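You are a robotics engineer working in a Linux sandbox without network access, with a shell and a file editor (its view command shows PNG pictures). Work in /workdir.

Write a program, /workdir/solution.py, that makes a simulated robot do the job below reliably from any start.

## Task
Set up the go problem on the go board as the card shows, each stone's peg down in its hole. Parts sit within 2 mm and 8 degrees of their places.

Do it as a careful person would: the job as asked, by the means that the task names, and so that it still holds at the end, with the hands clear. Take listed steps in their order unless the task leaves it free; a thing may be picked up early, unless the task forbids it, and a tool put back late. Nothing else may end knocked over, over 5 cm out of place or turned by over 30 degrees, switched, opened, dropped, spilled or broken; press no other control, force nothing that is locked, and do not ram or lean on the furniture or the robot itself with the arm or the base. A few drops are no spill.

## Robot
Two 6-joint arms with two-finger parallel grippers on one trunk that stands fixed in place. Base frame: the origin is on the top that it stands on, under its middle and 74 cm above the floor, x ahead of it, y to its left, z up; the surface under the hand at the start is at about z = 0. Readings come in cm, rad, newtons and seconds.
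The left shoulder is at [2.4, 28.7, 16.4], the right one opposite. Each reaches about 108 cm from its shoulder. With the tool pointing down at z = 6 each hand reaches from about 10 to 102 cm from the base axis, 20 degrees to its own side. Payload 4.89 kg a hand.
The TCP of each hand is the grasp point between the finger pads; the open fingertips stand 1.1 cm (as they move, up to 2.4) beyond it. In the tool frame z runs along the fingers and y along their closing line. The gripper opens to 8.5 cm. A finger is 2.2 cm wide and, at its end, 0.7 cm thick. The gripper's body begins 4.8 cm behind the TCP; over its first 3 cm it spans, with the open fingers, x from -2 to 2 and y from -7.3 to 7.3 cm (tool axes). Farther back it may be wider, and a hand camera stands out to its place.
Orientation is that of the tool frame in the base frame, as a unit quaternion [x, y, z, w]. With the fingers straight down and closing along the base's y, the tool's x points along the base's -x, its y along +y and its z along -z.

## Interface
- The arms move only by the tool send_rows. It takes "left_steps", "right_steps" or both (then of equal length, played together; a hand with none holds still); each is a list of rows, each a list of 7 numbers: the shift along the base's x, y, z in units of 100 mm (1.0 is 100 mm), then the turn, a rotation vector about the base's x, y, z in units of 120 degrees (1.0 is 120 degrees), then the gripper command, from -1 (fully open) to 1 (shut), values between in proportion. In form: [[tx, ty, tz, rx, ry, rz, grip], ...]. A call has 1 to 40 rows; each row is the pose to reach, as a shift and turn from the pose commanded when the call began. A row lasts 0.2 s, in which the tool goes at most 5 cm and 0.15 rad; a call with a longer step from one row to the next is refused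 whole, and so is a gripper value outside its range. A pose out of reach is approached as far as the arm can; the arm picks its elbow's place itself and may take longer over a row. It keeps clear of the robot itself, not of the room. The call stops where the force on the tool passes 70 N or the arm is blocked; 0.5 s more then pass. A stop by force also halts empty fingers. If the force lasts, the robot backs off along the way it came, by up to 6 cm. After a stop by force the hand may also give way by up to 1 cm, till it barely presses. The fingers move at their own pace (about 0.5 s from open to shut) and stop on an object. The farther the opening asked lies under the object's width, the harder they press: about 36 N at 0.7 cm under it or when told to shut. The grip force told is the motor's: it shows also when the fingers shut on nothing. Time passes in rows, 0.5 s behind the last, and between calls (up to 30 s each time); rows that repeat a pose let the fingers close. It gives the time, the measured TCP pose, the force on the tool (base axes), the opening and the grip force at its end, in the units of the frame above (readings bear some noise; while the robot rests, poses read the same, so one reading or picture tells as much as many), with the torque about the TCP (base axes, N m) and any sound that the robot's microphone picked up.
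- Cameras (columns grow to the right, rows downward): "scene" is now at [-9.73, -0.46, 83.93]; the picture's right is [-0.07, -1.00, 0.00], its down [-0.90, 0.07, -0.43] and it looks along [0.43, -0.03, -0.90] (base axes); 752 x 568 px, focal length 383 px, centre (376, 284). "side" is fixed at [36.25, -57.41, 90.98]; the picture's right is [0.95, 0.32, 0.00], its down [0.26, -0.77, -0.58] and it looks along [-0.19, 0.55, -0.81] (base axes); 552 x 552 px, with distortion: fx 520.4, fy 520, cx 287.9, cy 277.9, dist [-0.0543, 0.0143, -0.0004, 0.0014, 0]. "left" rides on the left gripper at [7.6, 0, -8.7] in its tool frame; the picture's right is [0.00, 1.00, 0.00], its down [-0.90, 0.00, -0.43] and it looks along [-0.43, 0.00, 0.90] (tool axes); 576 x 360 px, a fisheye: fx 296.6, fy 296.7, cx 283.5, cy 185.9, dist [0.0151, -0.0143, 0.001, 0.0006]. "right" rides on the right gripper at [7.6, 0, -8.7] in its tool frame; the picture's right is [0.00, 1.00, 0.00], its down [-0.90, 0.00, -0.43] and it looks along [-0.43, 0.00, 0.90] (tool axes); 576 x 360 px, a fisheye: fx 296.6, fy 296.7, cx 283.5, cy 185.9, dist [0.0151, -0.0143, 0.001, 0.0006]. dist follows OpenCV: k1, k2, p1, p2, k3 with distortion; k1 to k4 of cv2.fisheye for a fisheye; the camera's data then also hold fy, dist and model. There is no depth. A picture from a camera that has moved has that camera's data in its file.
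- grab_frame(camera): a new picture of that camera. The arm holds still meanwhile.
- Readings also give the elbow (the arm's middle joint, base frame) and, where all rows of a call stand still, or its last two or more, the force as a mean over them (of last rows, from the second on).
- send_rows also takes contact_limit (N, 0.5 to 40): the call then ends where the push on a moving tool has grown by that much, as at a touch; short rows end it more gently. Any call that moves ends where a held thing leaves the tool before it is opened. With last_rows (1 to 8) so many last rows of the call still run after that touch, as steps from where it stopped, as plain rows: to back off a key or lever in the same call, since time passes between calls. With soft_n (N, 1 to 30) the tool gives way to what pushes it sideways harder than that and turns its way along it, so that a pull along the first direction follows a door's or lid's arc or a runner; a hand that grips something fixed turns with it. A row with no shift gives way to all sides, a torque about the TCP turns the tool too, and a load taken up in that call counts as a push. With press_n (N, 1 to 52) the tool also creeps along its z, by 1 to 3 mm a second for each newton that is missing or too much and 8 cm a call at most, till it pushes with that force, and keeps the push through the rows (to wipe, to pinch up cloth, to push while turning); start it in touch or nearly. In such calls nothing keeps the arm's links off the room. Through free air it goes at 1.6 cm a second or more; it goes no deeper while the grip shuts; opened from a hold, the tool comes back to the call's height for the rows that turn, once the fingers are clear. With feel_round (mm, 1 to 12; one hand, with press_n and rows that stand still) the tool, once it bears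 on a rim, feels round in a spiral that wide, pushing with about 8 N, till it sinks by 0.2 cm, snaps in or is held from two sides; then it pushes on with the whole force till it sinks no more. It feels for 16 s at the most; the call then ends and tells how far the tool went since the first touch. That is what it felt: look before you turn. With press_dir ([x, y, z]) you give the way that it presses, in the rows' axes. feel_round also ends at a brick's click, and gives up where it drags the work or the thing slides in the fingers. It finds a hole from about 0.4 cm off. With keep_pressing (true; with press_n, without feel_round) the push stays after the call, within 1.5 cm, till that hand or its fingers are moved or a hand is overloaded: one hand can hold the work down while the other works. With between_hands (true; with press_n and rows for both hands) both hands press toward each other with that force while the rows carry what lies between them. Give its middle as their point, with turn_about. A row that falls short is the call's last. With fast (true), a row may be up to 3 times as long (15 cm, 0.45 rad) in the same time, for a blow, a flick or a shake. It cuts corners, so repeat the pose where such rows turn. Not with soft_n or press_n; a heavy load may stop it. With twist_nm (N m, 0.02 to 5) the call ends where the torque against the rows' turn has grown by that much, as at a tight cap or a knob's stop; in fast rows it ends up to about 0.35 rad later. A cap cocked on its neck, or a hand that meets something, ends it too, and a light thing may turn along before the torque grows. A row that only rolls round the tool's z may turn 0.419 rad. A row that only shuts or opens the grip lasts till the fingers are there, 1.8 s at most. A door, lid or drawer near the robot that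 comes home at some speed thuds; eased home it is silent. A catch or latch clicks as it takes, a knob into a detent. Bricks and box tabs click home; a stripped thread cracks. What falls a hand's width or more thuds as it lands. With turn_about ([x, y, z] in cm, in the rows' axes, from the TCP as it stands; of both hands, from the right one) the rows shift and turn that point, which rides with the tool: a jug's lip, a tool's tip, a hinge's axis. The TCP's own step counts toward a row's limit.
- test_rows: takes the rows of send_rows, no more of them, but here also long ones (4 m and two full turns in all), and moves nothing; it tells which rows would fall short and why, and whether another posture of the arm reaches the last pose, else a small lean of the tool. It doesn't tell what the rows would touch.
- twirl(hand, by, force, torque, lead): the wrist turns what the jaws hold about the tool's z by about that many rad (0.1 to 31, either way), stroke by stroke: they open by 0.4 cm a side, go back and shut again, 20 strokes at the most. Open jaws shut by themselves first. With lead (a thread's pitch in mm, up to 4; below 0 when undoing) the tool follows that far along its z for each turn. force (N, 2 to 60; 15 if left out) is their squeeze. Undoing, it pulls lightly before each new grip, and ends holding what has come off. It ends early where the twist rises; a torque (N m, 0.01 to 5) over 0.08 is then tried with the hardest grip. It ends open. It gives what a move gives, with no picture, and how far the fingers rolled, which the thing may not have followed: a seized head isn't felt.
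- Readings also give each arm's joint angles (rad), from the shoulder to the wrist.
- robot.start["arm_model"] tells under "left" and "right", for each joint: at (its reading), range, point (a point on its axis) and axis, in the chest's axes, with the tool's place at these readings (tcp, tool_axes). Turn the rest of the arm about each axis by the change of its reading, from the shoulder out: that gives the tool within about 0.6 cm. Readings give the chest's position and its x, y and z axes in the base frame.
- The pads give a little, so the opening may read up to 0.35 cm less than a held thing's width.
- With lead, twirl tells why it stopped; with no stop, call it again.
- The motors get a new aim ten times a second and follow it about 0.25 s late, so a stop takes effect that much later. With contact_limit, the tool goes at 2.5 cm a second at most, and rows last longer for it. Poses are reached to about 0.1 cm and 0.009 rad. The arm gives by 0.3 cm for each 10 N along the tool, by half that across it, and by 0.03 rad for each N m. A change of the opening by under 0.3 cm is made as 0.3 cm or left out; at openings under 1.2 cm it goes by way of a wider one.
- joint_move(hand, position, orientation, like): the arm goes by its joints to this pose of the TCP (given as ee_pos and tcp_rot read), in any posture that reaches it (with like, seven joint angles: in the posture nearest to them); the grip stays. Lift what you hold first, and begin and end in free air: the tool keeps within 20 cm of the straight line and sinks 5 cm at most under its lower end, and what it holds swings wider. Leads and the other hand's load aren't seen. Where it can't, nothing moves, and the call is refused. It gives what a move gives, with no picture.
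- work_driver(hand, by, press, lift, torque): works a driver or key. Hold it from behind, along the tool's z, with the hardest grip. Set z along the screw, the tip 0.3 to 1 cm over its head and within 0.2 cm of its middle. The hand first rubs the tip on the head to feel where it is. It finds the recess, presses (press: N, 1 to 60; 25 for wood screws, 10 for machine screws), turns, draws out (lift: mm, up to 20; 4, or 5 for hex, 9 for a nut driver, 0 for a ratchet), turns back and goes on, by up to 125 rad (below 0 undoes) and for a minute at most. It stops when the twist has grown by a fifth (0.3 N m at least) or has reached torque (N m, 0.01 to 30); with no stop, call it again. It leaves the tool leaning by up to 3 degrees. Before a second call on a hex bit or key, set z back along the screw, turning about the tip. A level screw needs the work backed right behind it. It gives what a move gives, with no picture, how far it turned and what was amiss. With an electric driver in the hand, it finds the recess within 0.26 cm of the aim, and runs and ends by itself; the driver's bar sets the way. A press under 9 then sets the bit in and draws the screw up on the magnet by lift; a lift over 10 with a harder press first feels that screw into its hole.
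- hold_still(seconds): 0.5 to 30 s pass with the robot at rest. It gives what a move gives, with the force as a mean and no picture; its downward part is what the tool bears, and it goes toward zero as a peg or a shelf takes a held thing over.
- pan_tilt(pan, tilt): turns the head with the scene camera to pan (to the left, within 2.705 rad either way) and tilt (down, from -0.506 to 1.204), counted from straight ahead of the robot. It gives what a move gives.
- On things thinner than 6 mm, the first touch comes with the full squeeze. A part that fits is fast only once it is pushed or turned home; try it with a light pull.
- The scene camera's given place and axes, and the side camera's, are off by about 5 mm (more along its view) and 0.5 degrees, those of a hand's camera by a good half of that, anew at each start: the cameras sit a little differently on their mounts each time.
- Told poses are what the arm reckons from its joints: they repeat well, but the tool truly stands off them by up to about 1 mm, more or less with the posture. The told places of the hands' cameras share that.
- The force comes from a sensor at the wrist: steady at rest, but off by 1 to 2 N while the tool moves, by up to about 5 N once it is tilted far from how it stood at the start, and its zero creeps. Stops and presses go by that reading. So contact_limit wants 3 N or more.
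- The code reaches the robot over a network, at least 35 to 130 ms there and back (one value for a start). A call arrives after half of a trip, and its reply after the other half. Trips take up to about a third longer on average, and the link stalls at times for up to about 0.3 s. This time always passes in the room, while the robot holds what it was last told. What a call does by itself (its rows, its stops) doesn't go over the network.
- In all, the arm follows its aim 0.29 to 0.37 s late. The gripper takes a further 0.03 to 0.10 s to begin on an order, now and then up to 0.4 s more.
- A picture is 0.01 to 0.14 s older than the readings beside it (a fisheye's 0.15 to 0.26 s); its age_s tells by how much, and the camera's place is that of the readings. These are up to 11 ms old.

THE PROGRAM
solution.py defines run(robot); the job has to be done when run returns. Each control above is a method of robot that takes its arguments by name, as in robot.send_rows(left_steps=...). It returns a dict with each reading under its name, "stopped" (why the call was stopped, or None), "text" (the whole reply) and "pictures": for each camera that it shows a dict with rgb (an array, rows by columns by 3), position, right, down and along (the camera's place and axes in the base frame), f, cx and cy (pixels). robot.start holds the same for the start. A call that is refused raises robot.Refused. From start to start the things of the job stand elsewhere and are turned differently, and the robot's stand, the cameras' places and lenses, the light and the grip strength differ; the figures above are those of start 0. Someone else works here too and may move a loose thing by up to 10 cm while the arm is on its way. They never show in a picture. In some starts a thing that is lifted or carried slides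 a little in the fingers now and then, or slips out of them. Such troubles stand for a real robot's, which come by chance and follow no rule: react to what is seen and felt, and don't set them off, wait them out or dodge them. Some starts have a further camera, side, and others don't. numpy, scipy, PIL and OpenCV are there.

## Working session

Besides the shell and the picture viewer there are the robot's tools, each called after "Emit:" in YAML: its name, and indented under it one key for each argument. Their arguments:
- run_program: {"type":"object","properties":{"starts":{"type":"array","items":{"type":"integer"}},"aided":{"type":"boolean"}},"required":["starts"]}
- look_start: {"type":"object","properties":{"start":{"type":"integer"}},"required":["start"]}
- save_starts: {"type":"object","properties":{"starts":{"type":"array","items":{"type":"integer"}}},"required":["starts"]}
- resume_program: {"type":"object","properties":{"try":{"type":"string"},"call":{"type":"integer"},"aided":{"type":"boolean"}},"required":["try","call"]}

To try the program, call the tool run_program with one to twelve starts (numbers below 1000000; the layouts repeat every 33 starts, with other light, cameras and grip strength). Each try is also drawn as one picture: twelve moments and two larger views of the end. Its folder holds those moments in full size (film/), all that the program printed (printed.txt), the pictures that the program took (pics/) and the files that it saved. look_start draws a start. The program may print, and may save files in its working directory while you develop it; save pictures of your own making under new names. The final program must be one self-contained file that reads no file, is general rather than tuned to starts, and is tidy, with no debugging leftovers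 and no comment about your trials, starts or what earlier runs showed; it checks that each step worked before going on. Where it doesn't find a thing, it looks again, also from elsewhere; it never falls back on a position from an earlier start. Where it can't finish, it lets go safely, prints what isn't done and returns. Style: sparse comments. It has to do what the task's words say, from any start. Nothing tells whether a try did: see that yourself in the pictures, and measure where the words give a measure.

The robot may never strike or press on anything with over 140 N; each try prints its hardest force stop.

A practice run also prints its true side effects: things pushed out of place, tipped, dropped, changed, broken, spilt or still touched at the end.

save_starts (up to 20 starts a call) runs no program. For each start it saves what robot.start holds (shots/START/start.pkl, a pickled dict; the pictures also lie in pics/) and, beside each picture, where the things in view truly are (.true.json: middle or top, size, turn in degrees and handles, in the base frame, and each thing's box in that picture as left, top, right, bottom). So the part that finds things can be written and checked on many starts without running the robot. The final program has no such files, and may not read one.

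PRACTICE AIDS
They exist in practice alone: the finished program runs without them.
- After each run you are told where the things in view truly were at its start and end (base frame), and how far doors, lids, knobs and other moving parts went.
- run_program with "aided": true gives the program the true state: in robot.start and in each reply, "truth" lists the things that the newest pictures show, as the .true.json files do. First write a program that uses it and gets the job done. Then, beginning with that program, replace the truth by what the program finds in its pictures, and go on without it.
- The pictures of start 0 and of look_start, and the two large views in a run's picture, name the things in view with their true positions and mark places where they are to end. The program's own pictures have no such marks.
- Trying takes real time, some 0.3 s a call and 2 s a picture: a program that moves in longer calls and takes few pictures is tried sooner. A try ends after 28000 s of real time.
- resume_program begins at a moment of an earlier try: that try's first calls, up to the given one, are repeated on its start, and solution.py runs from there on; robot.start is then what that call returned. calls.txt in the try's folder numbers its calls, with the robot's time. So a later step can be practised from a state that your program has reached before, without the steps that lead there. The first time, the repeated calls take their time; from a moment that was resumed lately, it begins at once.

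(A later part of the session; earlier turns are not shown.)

```bash
cd /workdir; cat dev/p1_geom.py
```

```text
"""Sets up the go problem shown on the card, peg by peg, on the go board.

Lengths are in cm and angles in rad, in the robot's base frame.
"""
import contextlib
import functools
import itertools
from dataclasses import dataclass, replace
from typing import NamedTuple

import cv2
import numpy as np
from scipy import ndimage, optimize
from scipy.spatial.transform import Rotation

DEG = np.pi / 180
UP = np.array([0.0, 0.0, 1.0])

LINES, PITCH, HOLE_RADIUS = 9, 2.8, 0.48
BOARD_SIZE = (27.8, 27.8, 2.8)
RACK_SIZE = (15.0, 10.0, 2.4)
CARD_SIZE, CARD_LEAN = (19.3, 42.0, 26.5), 30 * DEG
DIAGRAM_CORNER, DIAGRAM_PITCH = (-17.55, 4.25), 3.02

# A stone is placed by the middle of its head's rim; heights count from there, away from the peg.
HEAD_RADIUS, PEG_RADIUS = 1.05, 0.3
HEAD_TOP, HEAD_BOTTOM, PEG_END = 0.8, -0.4, -1.3
HEAD_PROFILE = ((-0.4, 0.97), (-0.32, 1.05), (0.32, 1.05), (0.62, 0.85), (0.8, 0.55))
PEG_PROFILE = ((-1.3, 0.2), (-1.18, 0.3), (-0.4, 0.3))
UPRIGHT, LEANING, LYING, INVERTED = 0.0, 49 * DEG, 90 * DEG, 180 * DEG

WIDTH = 2 * HEAD_RADIUS
HOVER, MOST_SHORT, SQUEEZE = 5.5, 0.35, 1.3
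ROW_STEP, ROW_TURN = 4.6, 0.14
SWINGS = (25 * DEG, 70 * DEG, -15 * DEG)
FINGER_HALF_WIDTH = 1.1
CAMERA_IN_TOOL = np.array([7.6, 0.0, -8.7])


class Failure(Exception):
    """A step did not work out; the caller looks again or tries another way."""


def unit(v):
    return v / np.linalg.norm(v, axis=-1, keepdims=True)


def wrap(angle, period=2 * np.pi):
    return (angle + period / 2) % period - period / 2


def heading(yaw):
    return np.stack([np.cos(yaw), np.sin(yaw), np.zeros_like(yaw)], axis=-1)


def turn(yaw):
    c, s = np.cos(yaw), np.sin(yaw)
    return np.array([[c, -s, 0.0], [s, c, 0.0], [0.0, 0.0, 1.0]])


def leaning(yaw, tilt):
    """The upward unit vector that leans by tilt toward the heading yaw."""
    tilt = np.asarray(tilt)[..., None]
    return np.sin(tilt) * heading(yaw) + np.cos(tilt) * UP


def tool_axes(yaw, pitch):
    """Tool frame with a level closing line; a positive pitch puts the camera on the upper side."""
    y, z = heading(yaw + np.pi / 2), -leaning(yaw, pitch)
    return np.stack([np.cross(y, z), y, z], axis=-1)


class Pose(NamedTuple):
    at: np.ndarray
    yaw: float
    pitch: float = 0.0

    @property
    def axes(self):
        return tool_axes(self.yaw, self.pitch)

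    @property
    def camera(self):
        return self.at + self.axes @ CAMERA_IN_TOOL

    def shifted(self, by):
        return self._replace(at=self.at + by)

    def as_row(self):
        return np.array([*self.at, self.yaw, self.pitch])


def box_distance(*excess):
    return np.sqrt(sum(np.maximum(part, 0) ** 2 for part in excess)) + np.minimum(np.maximum.reduce(excess), 0)


@dataclass(eq=False)
class Block:
    """A box that stands on the table; at is the middle of its foot."""
    at: np.ndarray
    yaw: float
    size: tuple

    @property
    def top(self):
        return self.at[2] + self.size[2]

    def local(self, points):
        return (points - self.at) @ turn(self.yaw)

    def world(self, points):
        return np.asarray(points) @ turn(self.yaw).T + self.at

    def distance(self, points):
        half = np.array(self.size) / 2
        return box_distance(*np.moveaxis(np.abs(self.local(points) - half * UP) - half, -1, 0))

    def covers(self, points, margin=0.0):
        return (np.abs(self.local(points)[..., :2]) <= np.array(self.size[:2]) / 2 + margin).all(axis=-1)


class Board(Block):
    """Its x runs along the letters, its y along the numbers."""

    def hole(self, cell):
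        flat = (np.asarray(cell, float) - (LINES - 1) / 2) * PITCH
        return self.world(np.concatenate([flat, np.full_like(flat[..., :1], self.size[2])], axis=-1))

    def turned_like(self, other):
        return replace(self, yaw=other.yaw + wrap(self.yaw - other.yaw, np.pi / 2)) if other else self

    def cell_at(self, points):
        return self.local(points)[..., :2] / PITCH + (LINES - 1) / 2


class Card(Block):
    """A standing card; its printed face looks along its -x and leans back."""

    def face(self, right, up):
        """The point so far right of the middle of the face's lower edge, and so far up the face."""
        right, up = np.broadcast_arrays(right, up)
        return self.world(np.stack([up * np.sin(CARD_LEAN) - self.size[0] / 2, -right, up * np.cos(CARD_LEAN)], -1))

    def diagram(self, column, row):
        return self.face(DIAGRAM_CORNER[0] + DIAGRAM_PITCH * column, DIAGRAM_CORNER[1] + DIAGRAM_PITCH * row)

    @property
    def face_points(self):
        ticks = np.linspace(0, 1, 9)
        return self.face((ticks - 0.5) * self.size[1], ticks[:, None] * self.size[2] / np.cos(CARD_LEAN)).reshape(-1, 3)

    def distance(self, points):
        off_face = (points - self.face(0, 0)) @ leaning(self.yaw, CARD_LEAN - np.pi / 2)
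        return np.maximum(off_face, super().distance(points))


def rest_height(tilt):
    return max(r * np.sin(tilt) - h * np.cos(tilt) for h, r in HEAD_PROFILE + PEG_PROFILE)


@dataclass(eq=False)
class Stone:
    colour: str
    at: np.ndarray
    tilt: float = UPRIGHT
    yaw: float = 0.0
    floor: float = 0.0
    measured: bool = False
    cell: tuple = None
    sightings: int = 1
    clarity: float = 0.0
    failures: int = 0
    tried: tuple = ()

    @property
    def rolls(self):
        return self.tilt in (LEANING, LYING)

    @property
    def axis(self):
        return leaning(self.yaw, self.tilt)

    def distance(self, points):
        offset = points - self.at
        if not self.measured:
            return np.linalg.norm(offset, axis=-1) - 1.3
        along = offset @ self.axis
        aside = np.linalg.norm(offset - along[..., None] * self.axis, axis=-1)
        return np.minimum(box_distance(aside - HEAD_RADIUS, np.maximum(along - HEAD_TOP, HEAD_BOTTOM - along)),
                          box_distance(aside - PEG_RADIUS, np.maximum(along, PEG_END - along)))


def fingertip(opening):
    """How far the fingertips stand beyond the TCP."""
    return float(np.interp(opening, [2.1, 3.0, 4.0, 6.0, 8.5], [2.44, 2.37, 2.27, 1.92, 1.1]))


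@functools.cache
def finger_points(opening):
    """Points on the pads and their backs, in the tool frame."""
    pad = itertools.product(np.linspace(-1, 1, 5) * FINGER_HALF_WIDTH, (0.0, 0.7), (0, 0.6, 1.3, 2.1, 2.9, 3.8))
    back = itertools.product((-0.8, 0.0, 0.8), (1.35,), (0.55, 1.3, 2.1, 2.9, 3.8))
    one = np.array([*pad, *back]) * [1, 1, -1] + [0, opening / 2, fingertip(opening)]
    return np.vstack([one, one * [1, -1, 1]])


def linkage_points(opening):
    """Corners of the linkage behind each finger, in the tool frame."""
    half, tip = opening / 2, fingertip(opening)
    corners = [(1.1, half, tip - 3.8), (1.9, half + 2.4, tip - 5.2), (2.0, 6.6, -6.5), (2.0, 0.5, -6.5), (1.6, half, tip - 5.0)]
    one = np.vstack([corners, np.multiply(corners, [-1, 1, 1])])
    return np.vstack([one, one * [1, -1, 1]])


def hand_spheres(opening):
    """Spheres (x, y, z, radius) round the linkage, body and camera, in the tool frame."""
    half, tip = opening / 2, fingertip(opening)
    knuckle = 4.4 + 0.17 * opening
    linkage = np.array([(0.3 * side, half + 1.5, tip - 4.9, 1.5) for side in (-1, 1)]
                       + [(0.8 * side, half / 2 + 0.9, tip / 2 - 6.0, 1.5) for side in (-1, 1)]
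                       + [(0, (half + 1.9 + knuckle) / 2, tip / 2 - 6.0, 1.5), (0, knuckle, -6.7, 1.7), (0, 2.0, -7.5, 2.8)])
    body = [(0, 0, z, 4.1) for z in (-12.0, -15.0, -18.0, -21.0, -24.0, -26.5)]
    extras = [(2.0, 0, -10.6, 2.2), (8.2, 0, -9.8, 2.2), (5.2, 0, -11.2, 1.4), (-4.7, 0, -9.6, 2.2), (-4.7, 0, -11.2, 2.2)]
    return np.vstack([linkage, linkage * [1, -1, 1, 1], body, extras])


def in_world(rows, points):
    """Tool-frame points at each of the poses (x, y, z, yaw, pitch)."""
    return rows[:, None, :3] + points @ tool_axes(rows[:, 3], rows[:, 4]).transpose(0, 2, 1)


def sphere_gap(a, b):
    p, q = a[..., :, None, :], b[..., None, :, :]
    apart = np.sqrt(sum((p[..., k] - q[..., k]) ** 2 for k in range(3)))
    return (apart - p[..., 3] - q[..., 3]).min(axis=(-1, -2))


class Posture(NamedTuple):
    reachable: np.ndarray
    wrist_turn: np.ndarray
    root: np.ndarray
    limb: np.ndarray
    hand: np.ndarray

    @property
    def spheres(self):
        return np.concatenate([self.root, self.limb, self.hand], axis=1)


class ArmModel:
    """Elbow-up inverse kinematics, with the links as spheres."""

    def __init__(self, model, chest):
        points, axes = np.array(model['point']) + chest, np.array(model['axis'])
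        self.base, self.side = points[0], np.sign(points[0][1])
        across = axes[1]
        self.upper, self.fore = (np.linalg.norm(np.cross(points[k] - points[k - 1], across)) for k in (3, 4))
        self.upper_offset, self.offset = (abs((points[k] - self.base) @ across) for k in (1, 5))
        self.wrist = abs((points[6] - points[5]) @ axes[5])
        self.tool = abs((model['tcp'] + chest - points[5]) @ axes[6])
        self.turn_limit = model['range'][6][1] - 0.06

    def posture(self, rows, opening):
        axes = tool_axes(rows[:, 3], rows[:, 4])
        z = axes[:, :, 2]
        centre = rows[:, :3] - self.tool * z
        out = centre - self.base
        radius = np.hypot(out[:, 0], out[:, 1])
        swing = np.arctan2(out[:, 1], out[:, 0]) + self.side * np.arcsin(np.minimum(self.offset / radius, 1))
        ahead, normal = heading(swing), heading(swing + np.pi / 2)
        inner = -self.side * normal
        link = np.cross(z, normal)
        bend = np.linalg.norm(link, axis=1)
        link /= np.maximum(bend, 1e-6)[:, None]
        corner = centre - self.wrist * link
        end = corner - self.offset * inner
        run, rise = ((end - self.base) * ahead).sum(axis=1), end[:, 2] - self.base[2]
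        span = np.hypot(run, rise)
        cosine = (self.upper ** 2 + span ** 2 - self.fore ** 2) / (2 * self.upper * span)
        lean = np.arctan2(run, rise) - np.arccos(np.clip(cosine, -1, 1))
        elbow = self.base + self.upper * leaning(swing, lean)
        back = -axes[:, :, 0]
        wrist_turn = np.arctan2((np.cross(back, link) * z).sum(axis=1), (back * link).sum(axis=1))
        reachable = ((radius > self.offset + 3) & (span > 16) & (span < self.upper + self.fore - 1.2) & (bend > 0.35)
                     & (lean > -1.55) & (np.abs(wrist_turn) < self.turn_limit))

        def chain(a, b, count, r):
            points = np.linspace(*np.broadcast_arrays(a, b, centre)[:2], count, axis=1)
            return np.concatenate([points, np.full((len(rows), count, 1), r)], axis=2)

        shoulder, joint = self.base + self.upper_offset * inner, elbow + self.upper_offset * inner
        root = [chain(self.base * [1, 1, 0], self.base * [1, 1, 0.1], 2, 7.6), chain(self.base - 9 * UP, self.base + UP, 3, 6.4),
                chain(self.base + 6 * inner, shoulder + 1.5 * inner, 3, 6.4), chain(shoulder, joint, 9, 4.9)]
        limb = [chain(elbow, joint + inner, 4, 6.3), chain(elbow, end, 9, 4.3), chain(end - inner, corner, 4, 4.3),
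                chain(corner - 2 * link, centre, 4, 4.3)]
        spheres = hand_spheres(opening)
        hand = np.concatenate([in_world(rows, spheres[:, :3]), np.tile(spheres[:, 3:], (len(rows), 1, 1))], axis=2)
        return Posture(reachable, wrist_turn, np.concatenate(root, axis=1), np.concatenate(limb, axis=1), hand)


MAST = np.array([(-1, 0, 1, 5.8), (4.5, 0, 8, 3.2), (0, 0, 8, 3.6)] + [(-0.12 * z, 0, z, 2.6) for z in range(12, 84, 4)])


class Table:
    """What is known to stand on the table."""

    def __init__(self):
        self.board = self.card = None
        self.racks, self.stones = [], []

    @property
    def blocks(self):
        return [block for block in [self.board, *self.racks] if block]

    @property
    def wall(self):
        """The card stands at the far end of the table, so nothing goes beyond its back."""
        return self.card.at[0] + CARD_SIZE[0] / 2 if self.card else np.inf

    def distance(self, points, without=(), limit=10.0):
        """Distance, up to the limit, to the nearest thing on the table."""
        middle = points.reshape(-1, 3).mean(axis=0)
        reach = np.linalg.norm(points - middle, axis=-1).max() + limit
        nearest = np.full(points.shape[:-1], limit)
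        for thing in [*self.blocks, self.card, *self.stones]:
            if thing and thing not in without and thing.distance(middle) < reach:
                nearest = np.minimum(nearest, thing.distance(points))
        return nearest

    def is_free(self, at, floor, without=None):
        """Whether a stone has room here."""
        return self.distance(at, (without, self.block_at(at) if floor else None)) > HEAD_RADIUS + 0.2

    def block_at(self, point):
        return next((block for block in self.blocks if block.covers(point)), None)

    def floor_at(self, point):
        block = self.block_at(point)
        return block.top if block else 0.0

    def seat(self, cell):
        return self.board.hole(cell) - HEAD_BOTTOM * UP

    def set_board(self, board):
        self.board = board
        for stone in self.stones:
            if stone.cell:
                stone.at = self.seat(stone.cell)

    def in_shelter(self, point, eyes):
        """Whether a block stands between a low point and each of the eyes."""
        rays = eyes - point
        sight = point + rays[..., None, :] / rays[..., None, 2:] * np.arange(0.3, 3.0, 0.3)[:, None]
        return np.any([block.distance(sight) < 0 for block in self.blocks], axis=(0, -1))
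```

```bash
cd /workdir; cat dev/p2a_view.py dev/p2b_board.py dev/p2c_card.py dev/p2d_stones.py
```

```text
class View:
    """A picture with its camera; mount corrects the told place and axes, in the camera's own frame."""

    def __init__(self, picture, mount=np.zeros(6)):
        self.picture = picture
        self.rgb = cv2.GaussianBlur(picture['rgb'].astype(np.float32), (0, 0), 0.6)
        self.visible = np.ones(self.rgb.shape[:2], np.uint8)
        self.clear_of_hand = self.visible
        self.focal = np.array([picture['f'], picture.get('fy', picture['f'])])
        self.centre = np.array([picture['cx'], picture['cy']]) - 0.5
        self.fisheye = picture.get('model') == 'fisheye'
        self.remount(mount)

    def remount(self, mount):
        told = np.array([self.picture[key] for key in ('right', 'down', 'along')]).T
        self.at = self.picture['position'] + told @ mount[:3]
        self.axes = told @ Rotation.from_rotvec(mount[3:]).as_matrix()

    def project(self, points):
        local = (points - self.at) @ self.axes
        if not self.fisheye:
            return local[..., :2] / np.maximum(local[..., 2:], 1e-3) * self.focal + self.centre
        off = np.maximum(np.hypot(local[..., 0], local[..., 1]), 1e-9)
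        angle = np.minimum(np.arctan2(off, local[..., 2]), 1.6)
        bent = angle * np.polyval([*self.picture['dist'][::-1], 1], angle ** 2)
        return local[..., :2] * (bent / off)[..., None] * self.focal + self.centre

    def lookup(self, image, points):
        return cv2.remap(image, self.project(points).astype(np.float32), None, cv2.INTER_LINEAR)

    def sample(self, points):
        """The colours at a 2D array of points, and where they can be seen."""
        pixels = self.project(points).astype(np.float32)
        return (cv2.remap(self.rgb, pixels, None, cv2.INTER_LINEAR),
                cv2.remap(self.visible, pixels, None, cv2.INTER_NEAREST) > 0)

    def shows(self, at, radius):
        ring = heading(np.arange(8) * np.pi / 4)[:, :2] @ across(unit(at - self.at))
        return self.sample(at + radius * ring[None])[1].all()

    def hide(self, spheres):
        """Masks what lies behind the spheres."""
        ring = heading(np.linspace(0, 2 * np.pi, 14, endpoint=False))[:, :2]
        for *centre, radius in spheres:
            ray = centre - self.at
            if np.linalg.norm(ray) > radius + 1 and unit(ray) @ self.axes[:, 2] > 0.1:
                outline = self.project(centre + 1.04 * radius * ring @ across(unit(ray)))
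                if np.abs(outline).max() < 5000:
                    cv2.fillConvexPoly(self.visible, np.round(outline).astype(np.int32), 0)

    def hide_hull(self, points, margin=0.22):
        """Masks what lies behind a convex body."""
        grown = (points[:, None] + margin * np.vstack([np.eye(3), -np.eye(3)])).reshape(-1, 3)
        grown = grown[unit(grown - self.at) @ self.axes[:, 2] > 0.2]
        if len(grown):
            cv2.fillConvexPoly(self.visible, cv2.convexHull(np.round(self.project(grown)).astype(np.int32)), 0)


def across(direction):
    """Two unit vectors square to the direction and to each other."""
    first = unit(np.cross(direction, UP if abs(direction[2]) < 0.999 else heading(0.0)))
    return np.array([first, np.cross(direction, first)])


def tones(rgb):
    """Log brightness, and the logs of red and of blue over green."""
    red, green, blue = np.moveaxis(np.log(rgb + 4), -1, 0)
    return (red + green + blue) / 3, red - green, blue - green


def is_mat(rgb):
    _, red, blue = tones(rgb)
    return (red < -0.06) & (red + blue < -0.17) & (blue > 1.5 * red - 0.2) & (blue < 0.1)


def is_board(rgb):
    _, red, blue = tones(rgb)
    return (blue < -0.27) & (red > 0.0) & (red < -0.8 * blue)


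def is_rack(rgb):
    _, red, blue = tones(rgb)
    return (red > 0.13) & (red > -0.9 * blue)


def level_grid(centre, half, step, yaw=0.0):
    """A level square of points; the first index runs along x."""
    ticks = np.arange(-round(half / step), round(half / step) + 1) * step
    x, y = np.meshgrid(ticks, ticks, indexing='ij')
    return np.stack([x, y, 0 * x], axis=-1) @ turn(yaw).T + centre


def ring_kernel(inner, outer, step):
    radius = np.linalg.norm(level_grid(np.zeros(3), outer + step, step), axis=-1)
    kernel = np.clip((outer - radius) / step + 0.5, 0, 1) * (np.clip((radius - inner) / step + 0.5, 0, 1) if inner else 1)
    return (kernel / kernel.sum()).astype(np.float32)


def ring_mean(values, inner, outer, step):
    return cv2.filter2D(values.astype(np.float32), -1, ring_kernel(inner, outer, step), borderType=cv2.BORDER_CONSTANT)


def peaks(score, least, apart):
    top = (score == ndimage.maximum_filter(score, int(apart) | 1)) & (score > least)
    return sorted(zip(*np.nonzero(top)), key=lambda index: -score[index])


def rectangles(mask, grid, step):
    """Middle, yaw of the long side, sides and filled share of each large patch in a level grid."""
    mask = cv2.morphologyEx(mask.astype(np.uint8), cv2.MORPH_OPEN, np.ones((3, 3), np.uint8))
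    mask = cv2.morphologyEx(mask, cv2.MORPH_CLOSE, np.ones((int(1.2 / step) | 1,) * 2, np.uint8))
    for contour in cv2.findContours(mask, cv2.RETR_EXTERNAL, cv2.CHAIN_APPROX_NONE)[0]:
        outline = grid[contour[:, 0, 1], contour[:, 0, 0], :2].astype(np.float32)
        area = cv2.contourArea(outline)
        if area > 40:
            middle, (a, b), angle = cv2.minAreaRect(outline)
            yield np.array([*middle, 0.0]), (angle + 90 * (b > a)) * DEG, (max(a, b), min(a, b)), area / (a * b)


def board_outline(view, near=(35.0, 0.0)):
    grid = level_grid(np.array([*near[:2], BOARD_SIZE[2]]), 60, 0.25)
    rgb, seen = view.sample(grid)
    for at, yaw, sides, filled in rectangles(is_board(rgb) & seen, grid, 0.25):
        if np.abs(np.array(sides) - BOARD_SIZE[0]).max() < 3.5 and filled > 0.7:
            return Board(at, wrap(yaw, np.pi / 2), BOARD_SIZE)
    return None


def find_holes(view, board):
    """Middles of the round dark spots on the board's top."""
    step = 0.08
    grid = level_grid(board.at + BOARD_SIZE[2] * UP, 17, step, board.yaw)
    rgb, seen = view.sample(grid)
    grey = rgb.mean(axis=-1)
    wood = np.maximum(ring_mean(grey, 0.7, 1.0, step), 1)
    depth = 1 - ring_mean(grey, 0, HOLE_RADIUS - 0.1, step) / wood
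    sharp = np.linalg.norm(grid - view.at, axis=-1) < 2.1 * (view.at[2] - board.top)
    usable = (ring_mean(is_board(rgb), 0.7, 1.0, step) > 0.85) & (ring_mean(seen, 0, 1.0, step) > 0.99) & sharp
    disc = ring_kernel(0, HOLE_RADIUS + 0.17, step)
    half, holes = len(disc) // 2, []
    for i, j in peaks(depth, 0.48, 1.5 / step):
        if usable[i, j] and half <= min(i, j) and max(i, j) < len(grid) - half:
            window = np.s_[i - half:i + half + 1, j - half:j + half + 1]
            weight = disc * np.clip((1 - grey[window] / wood[i, j]) / depth[i, j] - 0.35, 0, 0.35)
            holes.append(np.tensordot(weight, grid[window]) / weight.sum())
    return np.reshape(holes, (-1, 3))


def match_holes(view, board):
    """Cells and pixels of the holes in view, if they form the board's lattice near where it is expected."""
    holes = find_holes(view, board)
    if len(holes) < 8:
        return None
    best = None
    for yaw in board.yaw + np.arange(-6, 6.1, 0.5) * DEG:
        cells = Board(board.at, yaw, BOARD_SIZE).cell_at(holes)
        phase = np.exp(2j * np.pi * cells).mean(axis=0)
        if best is None or np.abs(phase).sum() > best[0]:
            best = np.abs(phase).sum(), cells - np.angle(phase) / (2 * np.pi)
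    cells = np.round(best[1])
    on_lattice = np.linalg.norm(best[1] - cells, axis=1) < 0.15
    inside = on_lattice & ((cells >= 0) & (cells < LINES)).all(axis=1)
    if inside.sum() < max(8, 0.8 * len(holes)) or (on_lattice & ~inside).sum() > 1:
        return None
    return cells[inside], view.project(holes[inside])


def fit_board(matches, board, mount=None):
    """Fits the board to (view, cells, pixels); given a mount, the camera's mount is fitted with it."""
    def errors(x):
        trial = Board(x[:3], x[3], BOARD_SIZE)
        parts = [x[2:3] / 0.1]
        if mount is not None:
            parts.append(x[4:] / np.repeat([0.3, 0.4 * DEG], 3))
        for view, cells, pixels in matches:
            if mount is not None:
                view.remount(x[4:])
            parts.append((view.project(trial.hole(cells)) - pixels).ravel())
        return np.concatenate(parts)

    start = [*board.at, board.yaw, *([] if mount is None else mount)]
    fit = optimize.least_squares(errors, start, loss='soft_l1', f_scale=0.7, x_scale='jac')
    misfit = np.median(np.abs(errors(fit.x)))
    return Board(fit.x[:3], fit.x[3], BOARD_SIZE), fit.x[4:], misfit


def board_fills(view, board):
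    """Whether the board's colour shows where its margins should be."""
    ticks = np.linspace(-1, 1, 19)
    edge = np.array([np.stack([ticks, np.ones(19), np.zeros(19)], -1) @ turn(k * np.pi / 2) for k in range(4)])
    rgb, seen = view.sample(board.world(edge * (BOARD_SIZE[0] / 2 - 0.5) + BOARD_SIZE[2] * UP))
    return all(side.sum() < 6 or wood[side].mean() > 0.5 for wood, side in zip(is_board(rgb), seen))


def label_turns(view, board):
    """Quarter turns that bring the board's x along its letters: only the two edges at A1 bear print."""
    ink = []
    for quarter in range(4):
        side = Board(board.at, board.yaw + quarter * np.pi / 2, BOARD_SIZE)
        marks = []
        for line in range(LINES):
            rgb, seen = view.sample(level_grid(side.hole((line, -0.55)), 0.7, 0.07, side.yaw))
            grey = rgb.mean(axis=-1)
            if seen.all():
                marks.append(1 - np.percentile(grey, 8) / np.percentile(grey, 80))
        ink.append(np.median(marks) if len(marks) > 3 else np.nan)
    for quarter in range(4):
        printed, bare = np.split(np.array(ink)[(quarter + np.array([0, 3, 1, 2])) % 4], 2)
        if printed.min() > max(0.15, 1.8 * bare.max()):
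            return quarter
    return None


def best_placement(score, points, start, reach, steps, rounds=4):
    """The x, y and yaw near start at which the points score best, searched from coarse to fine."""
    best, reach, steps = np.array(start, float), np.array(reach, float), np.array(steps, float)
    for _ in range(rounds):
        xs, ys, yaws = (middle + np.arange(-round(r / s), round(r / s) + 1) * s for middle, r, s in zip(best, reach, steps))
        places = np.array(list(itertools.product(xs, ys, [0.0])))
        scores = np.array([score(places[:, None] + points @ turn(yaw).T) for yaw in yaws])
        k, n = np.unravel_index(np.argmax(scores), scores.shape)
        best, reach, steps = np.array([*places[n, :2], yaws[k]]), 1.5 * steps, steps / 2
    return np.array([*best[:2], 0.0]), best[2], scores.max()


def card_outline(view):
    """Finds the foot of the card: plain paper inside its edges, colour outside."""
    plain = cv2.GaussianBlur(1.0 - (is_mat(view.rgb) | is_board(view.rgb) | is_rack(view.rgb)), (0, 0), 1.5)
    plain = ((plain - 0.5) * view.visible).astype(np.float32)
    model, half = Card(np.zeros(3), 0.0, CARD_SIZE), CARD_SIZE[1] / 2
    foot, side = np.linspace(1 - half, half - 1, 16), np.linspace(1, 10, 6)
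    bands = [np.vstack([model.face(foot, inset), model.face(inset - half, side), model.face(half - inset, side)])
             for inset in (0.5, 1.6, -0.5, -1.6)]

    def score(points):
        inside, outside = np.split(view.lookup(plain, points), 2, axis=1)
        return (inside - outside).mean(axis=1)

    at, yaw, match = best_placement(score, np.vstack(bands), (58, 0, 0), (22, 30, 32 * DEG), (1.5, 1.5, 4 * DEG))
    return Card(at, yaw, CARD_SIZE) if match > 0.5 else None


def fit_diagram(view, card):
    """Moves the card so that its diagram's lines fall on those in the picture."""
    light = tones(view.rgb)[0]
    ink = np.clip(cv2.morphologyEx(light, cv2.MORPH_BLACKHAT, np.ones((5, 5), np.uint8)), 0, 0.3) * view.visible
    ink = cv2.GaussianBlur(ink, (0, 0), 1.2)
    model = Card(np.zeros(3), 0.0, CARD_SIZE)
    line, between = (part.ravel() for part in np.meshgrid(np.arange(LINES), np.arange(LINES - 1) + 0.5))
    blank = model.diagram(between, np.minimum(line + 0.5, LINES - 0.75))
    points = np.vstack([model.diagram(line, between), model.diagram(between, line), blank])

    def score(points):
        columns, rows, paper = (part.mean(axis=1) for part in np.split(view.lookup(ink, points), 3, axis=1))
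        return (columns + rows) / 2 - paper

    at, yaw, match = best_placement(score, points, (*card.at[:2], card.yaw), (4, 4, 7.5 * DEG), (0.3, 0.25, 1.5 * DEG))
    return Card(at, yaw, CARD_SIZE) if match > 0.025 else None


def read_diagram(view, card):
    """Black, white or None for each cell that is plain to read; a white stone shows by its printed rim."""
    spokes = heading((np.arange(4) + 0.5) * np.pi / 2)[:, None, :2] * np.arange(0.1, 0.72, 0.02)[:, None]
    cells = {}
    for cell in itertools.product(range(LINES), repeat=2):
        rgb, seen = view.sample(card.diagram(*np.moveaxis(cell + spokes, -1, 0)))
        if not seen.all():
            continue
        grey = rgb.mean(axis=-1) + 1
        middle = np.median(grey[:, :10]) / np.median(grey[:, -6:])
        rim = np.sort(1 - grey[:, 12:21].min(axis=1) / np.minimum(grey[:, 7], grey[:, 25]))[1]
        if middle < 0.45:
            cells[cell] = 'black'
        elif middle > 0.7 and not 0.05 < rim < 0.09:
            cells[cell] = 'white' if rim > 0.05 else None
    return cells

def find_racks(view):
    """Brown blocks, each placed by the six holes in its top."""
    grid = level_grid(view.at * [1, 1, 0] + RACK_SIZE[2] * UP, 32, 0.2)
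    rgb, seen = view.sample(grid)
    light = tones(view.rgb)[0]
    spots = np.clip(cv2.GaussianBlur(light, (0, 0), 8) - cv2.GaussianBlur(light, (0, 0), 1.2), -0.2, 1.5) * view.visible
    holes = np.array(list(itertools.product((-5, 0, 5), (-2.5, 2.5), RACK_SIZE[2:])))
    points = np.vstack([holes] + [holes + 0.8 * heading(k * np.pi / 2) for k in range(4)])

    def score(points):
        values = view.lookup(spots, points).reshape(len(points), 5, len(holes))
        return np.sort(values[:, 0] - values[:, 1:].max(axis=1), axis=1)[:, 1:].mean(axis=1)

    for at, yaw, sides, filled in rectangles(is_rack(rgb) & seen, grid, 0.2):
        if np.abs(np.array(sides) - RACK_SIZE[:2] - 0.5).max() < 2.5 and filled > 0.7:
            at, yaw, match = best_placement(score, points, (*at[:2], yaw), (1.8, 1.8, 10 * DEG), (0.2, 0.2, 2 * DEG))
            if match > 0.3:
                yield Block(at, yaw, RACK_SIZE)


def colourfulness(rgb):
    """About 1 for the mat and the wood, and 0 for black, grey and white."""
    _, red, blue = tones(rgb)
    return np.clip(-(red + blue) / 0.45, -0.4, 1.3) + np.clip((red - blue - 0.1) / 0.5, 0, 1.3)


def stone_contrast(view, at):
    """How well a stone here stands out on nearly all sides, how white it is and how much mat is round it."""
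    rays = heading(np.arange(24) * np.pi / 12)[:, :2] @ across(unit(at - view.at))
    rgb, seen = view.sample(at + rays[:, None] * np.array([0.15, 0.3, 0.45, 0.6, 1.35, 1.5, 1.65, 1.8])[:, None])
    sides = rgb[:, 4:].reshape(8, -1, 3).mean(axis=1)[seen.reshape(8, -1).all(axis=1)]
    if len(sides) < 5 or not seen[:, :4].all():
        return np.nan, np.nan, np.nan
    inside = np.median(rgb[:, :4], axis=(0, 1))
    light, lighter = tones(inside)[0], tones(inside)[0] - tones(sides)[0]
    contrast = np.minimum(colourfulness(sides), 1.2) - colourfulness(inside) + 0.6 * np.minimum(np.abs(lighter), 1.0)
    whiteness = np.median(lighter) + (0.6 if is_board(sides).mean() > 0.5 else 0.7 * (light - 4.3) - 0.3)
    return np.sort(contrast)[1], whiteness, is_mat(sides).mean()


def spot_stones(view, table):
    """Round, colourless things on the mat or on a block, as rough stones."""
    step, found = 0.15, []
    for block in [None, *table.blocks]:
        floor = block.top if block else 0.0
        reach = min(1.2 * (view.at[2] - floor), 45)
        middle, half = (block.at, 0.75 * block.size[0]) if block else (view.at, reach)
        grid = level_grid(np.array([*middle[:2], floor + 1.1]), half, step)
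        rgb, seen = view.sample(grid)
        light, colour = tones(rgb)[0], np.minimum(colourfulness(cv2.GaussianBlur(rgb, (0, 0), 0.8)), 1.2)
        share = np.maximum(ring_mean(seen, 1.4, 1.9, step), 0.01)
        lighter, paler = (ring_mean(values, 0, 0.8, step) - ring_mean(values * seen, 1.4, 1.9, step) / share
                          for values in (light, -colour))
        score = (paler + 0.5 * np.minimum(np.abs(lighter), 0.9)) * (ring_mean(seen, 0, 1.0, step) > 0.97)
        for index in peaks(score, 0.45, 2.4 / step):
            at = grid[index]
            if np.linalg.norm((at - view.at)[:2]) < reach and table.floor_at(at) == floor and 0 < at[0] < table.wall - 2:
                contrast, whiteness, mat = stone_contrast(view, at)
                if contrast > 0.55 and (mat < 0.2 if block else mat > 0.2):
                    clarity = unit(view.at - at)[2] ** 3 / np.linalg.norm(view.at - at)
                    found.append(Stone('white' if whiteness > 0 else 'black', at, floor=floor, clarity=clarity))
    return found


def edge_field(image, step):
    """Slopes as complex numbers with the angle doubled, so that dark to light and light to dark agree."""
    down, right = np.gradient(image, step)
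    return (right + 1j * down) ** 2


class Patch:
    """The surroundings of a stone in one view, for matching the stone's outline."""
    STEP, HALF, SHAPE_HALF = 0.05, 62, 36

    def __init__(self, view, stone, blocks=()):
        self.eye = view.at
        self.range = np.linalg.norm(stone.at - self.eye)
        self.ray = (stone.at - self.eye) / self.range
        self.plane = across(self.ray)
        ticks = np.arange(-self.HALF, self.HALF + 1) * self.STEP
        points = stone.at + np.stack(np.meshgrid(ticks, ticks), axis=-1) @ self.plane
        self.rgb, seen = view.lookup(view.rgb, points), view.lookup(view.clear_of_hand, points) > 0
        for block in blocks:
            if block.top > stone.floor + 1:
                exits = self.eye + (points - self.eye) * ((block.top - self.eye[2]) / (points[..., 2:] - self.eye[2]))
                seen &= ~block.covers(exits, 0.1) | (np.linalg.norm(exits - self.eye, axis=-1) > self.range)
        self.seen = cv2.erode(seen.astype(np.float32), np.ones((5, 5), np.uint8))
        light = cv2.GaussianBlur(tones(self.rgb)[0], (0, 0), 0.8)
        colour = np.minimum(colourfulness(cv2.GaussianBlur(self.rgb, (0, 0), 1.5)), 1.5)
        edges = edge_field(light, self.STEP) + 0.15 * edge_field(colour, self.STEP)
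        edges *= self.seen / (np.abs(edges) + 2.2)
        self.edges = np.dstack([edges.real, edges.imag]).astype(np.float32)

    def pixels(self, points):
        offset = points - self.eye
        return offset @ self.plane.T * (self.range / self.STEP / (offset @ self.ray))[..., None]

    def outline(self, at, axis):
        """The edge field of a stone's silhouette and of the crease that faces the camera."""
        ring = heading(np.linspace(0, 2 * np.pi, 24, endpoint=False))[:, :2] @ across(axis)

        def cover(profile):
            mask = np.zeros((8 * self.SHAPE_HALF + 4,) * 2, np.uint8)
            points = self.pixels(at + np.vstack([h * axis + r * ring for h, r in profile])) - self.pixels(at)
            cv2.fillConvexPoly(mask, cv2.convexHull(np.round((points + self.SHAPE_HALF) * 4 + 1.5).astype(np.int32)), 255)
            return cv2.resize(mask, None, fx=0.25, fy=0.25, interpolation=cv2.INTER_AREA) / np.float32(255)

        peg = cover(PEG_PROFILE)
        whole = np.maximum(cover(HEAD_PROFILE), peg)
        face = cover(HEAD_PROFILE[:1]) * (1 - peg) if axis @ self.ray > 0 else cover(HEAD_PROFILE[2:])
        field = edge_field(whole, 1) + 0.25 * edge_field(face, 1) * cv2.erode(whole, np.ones((5, 5), np.uint8))
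        return field / np.sqrt(np.abs(field) + 1e-9) * self.STEP / (2 * np.pi * HEAD_RADIUS)

    def match(self, places, axis):
        """For a stone at each place: how much of its outline is an edge, and how much can be seen."""
        outline = self.outline(places.mean(axis=(0, 1)), axis)
        pixels = self.pixels(places) + self.HALF - self.SHAPE_HALF
        sums = (cv2.matchTemplate(image, kernel.astype(np.float32), cv2.TM_CCORR) for image, kernel in
                ((self.edges, np.dstack([outline.real, outline.imag])), (self.seen, np.abs(outline))))
        return np.array([ndimage.map_coordinates(image, pixels.T[::-1], order=2).T for image in sums])


def fit_place(patches, stone, reach=0.96):
    """The score and the place of the best match for a stone that rests like this one."""
    at = stone.at
    for half, step in ((reach, 0.08), (0.08, 0.02)):
        places = level_grid(at, half, step)
        edge, seen = sum(patch.match(places, stone.axis) for patch in patches)
        score = edge / (0.8 * seen + 0.2 * len(patches))
        at = places.reshape(-1, 3)[score.argmax()]
    return score.max(), replace(stone, at=at)


def fit_stone(patches, stone):
    """The best match for each way of resting, as (score, stone), the best first."""
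    def best(guess, turns, reach):
        return max((fit_place(patches, replace(guess, yaw=guess.yaw + by * DEG), reach) for by in turns), key=lambda fit: fit[0])

    heights = [(tilt, rest_height(tilt)) for tilt in (UPRIGHT, LEANING, LYING, INVERTED)]
    if stone.floor:
        heights.append((UPRIGHT, -HEAD_BOTTOM))
    fits = []
    for tilt, height in heights:
        guess = replace(stone, at=np.array([*stone.at[:2], stone.floor + height]), tilt=tilt, yaw=0.0, measured=True)
        if guess.rolls:
            fits.append(best(best(guess, range(0, 360, 20), 0.96)[1], range(-12, 13, 4), 0.16))
        else:
            fits.append(fit_place(patches, guess))
    return sorted(fits, key=lambda fit: -fit[0])
```

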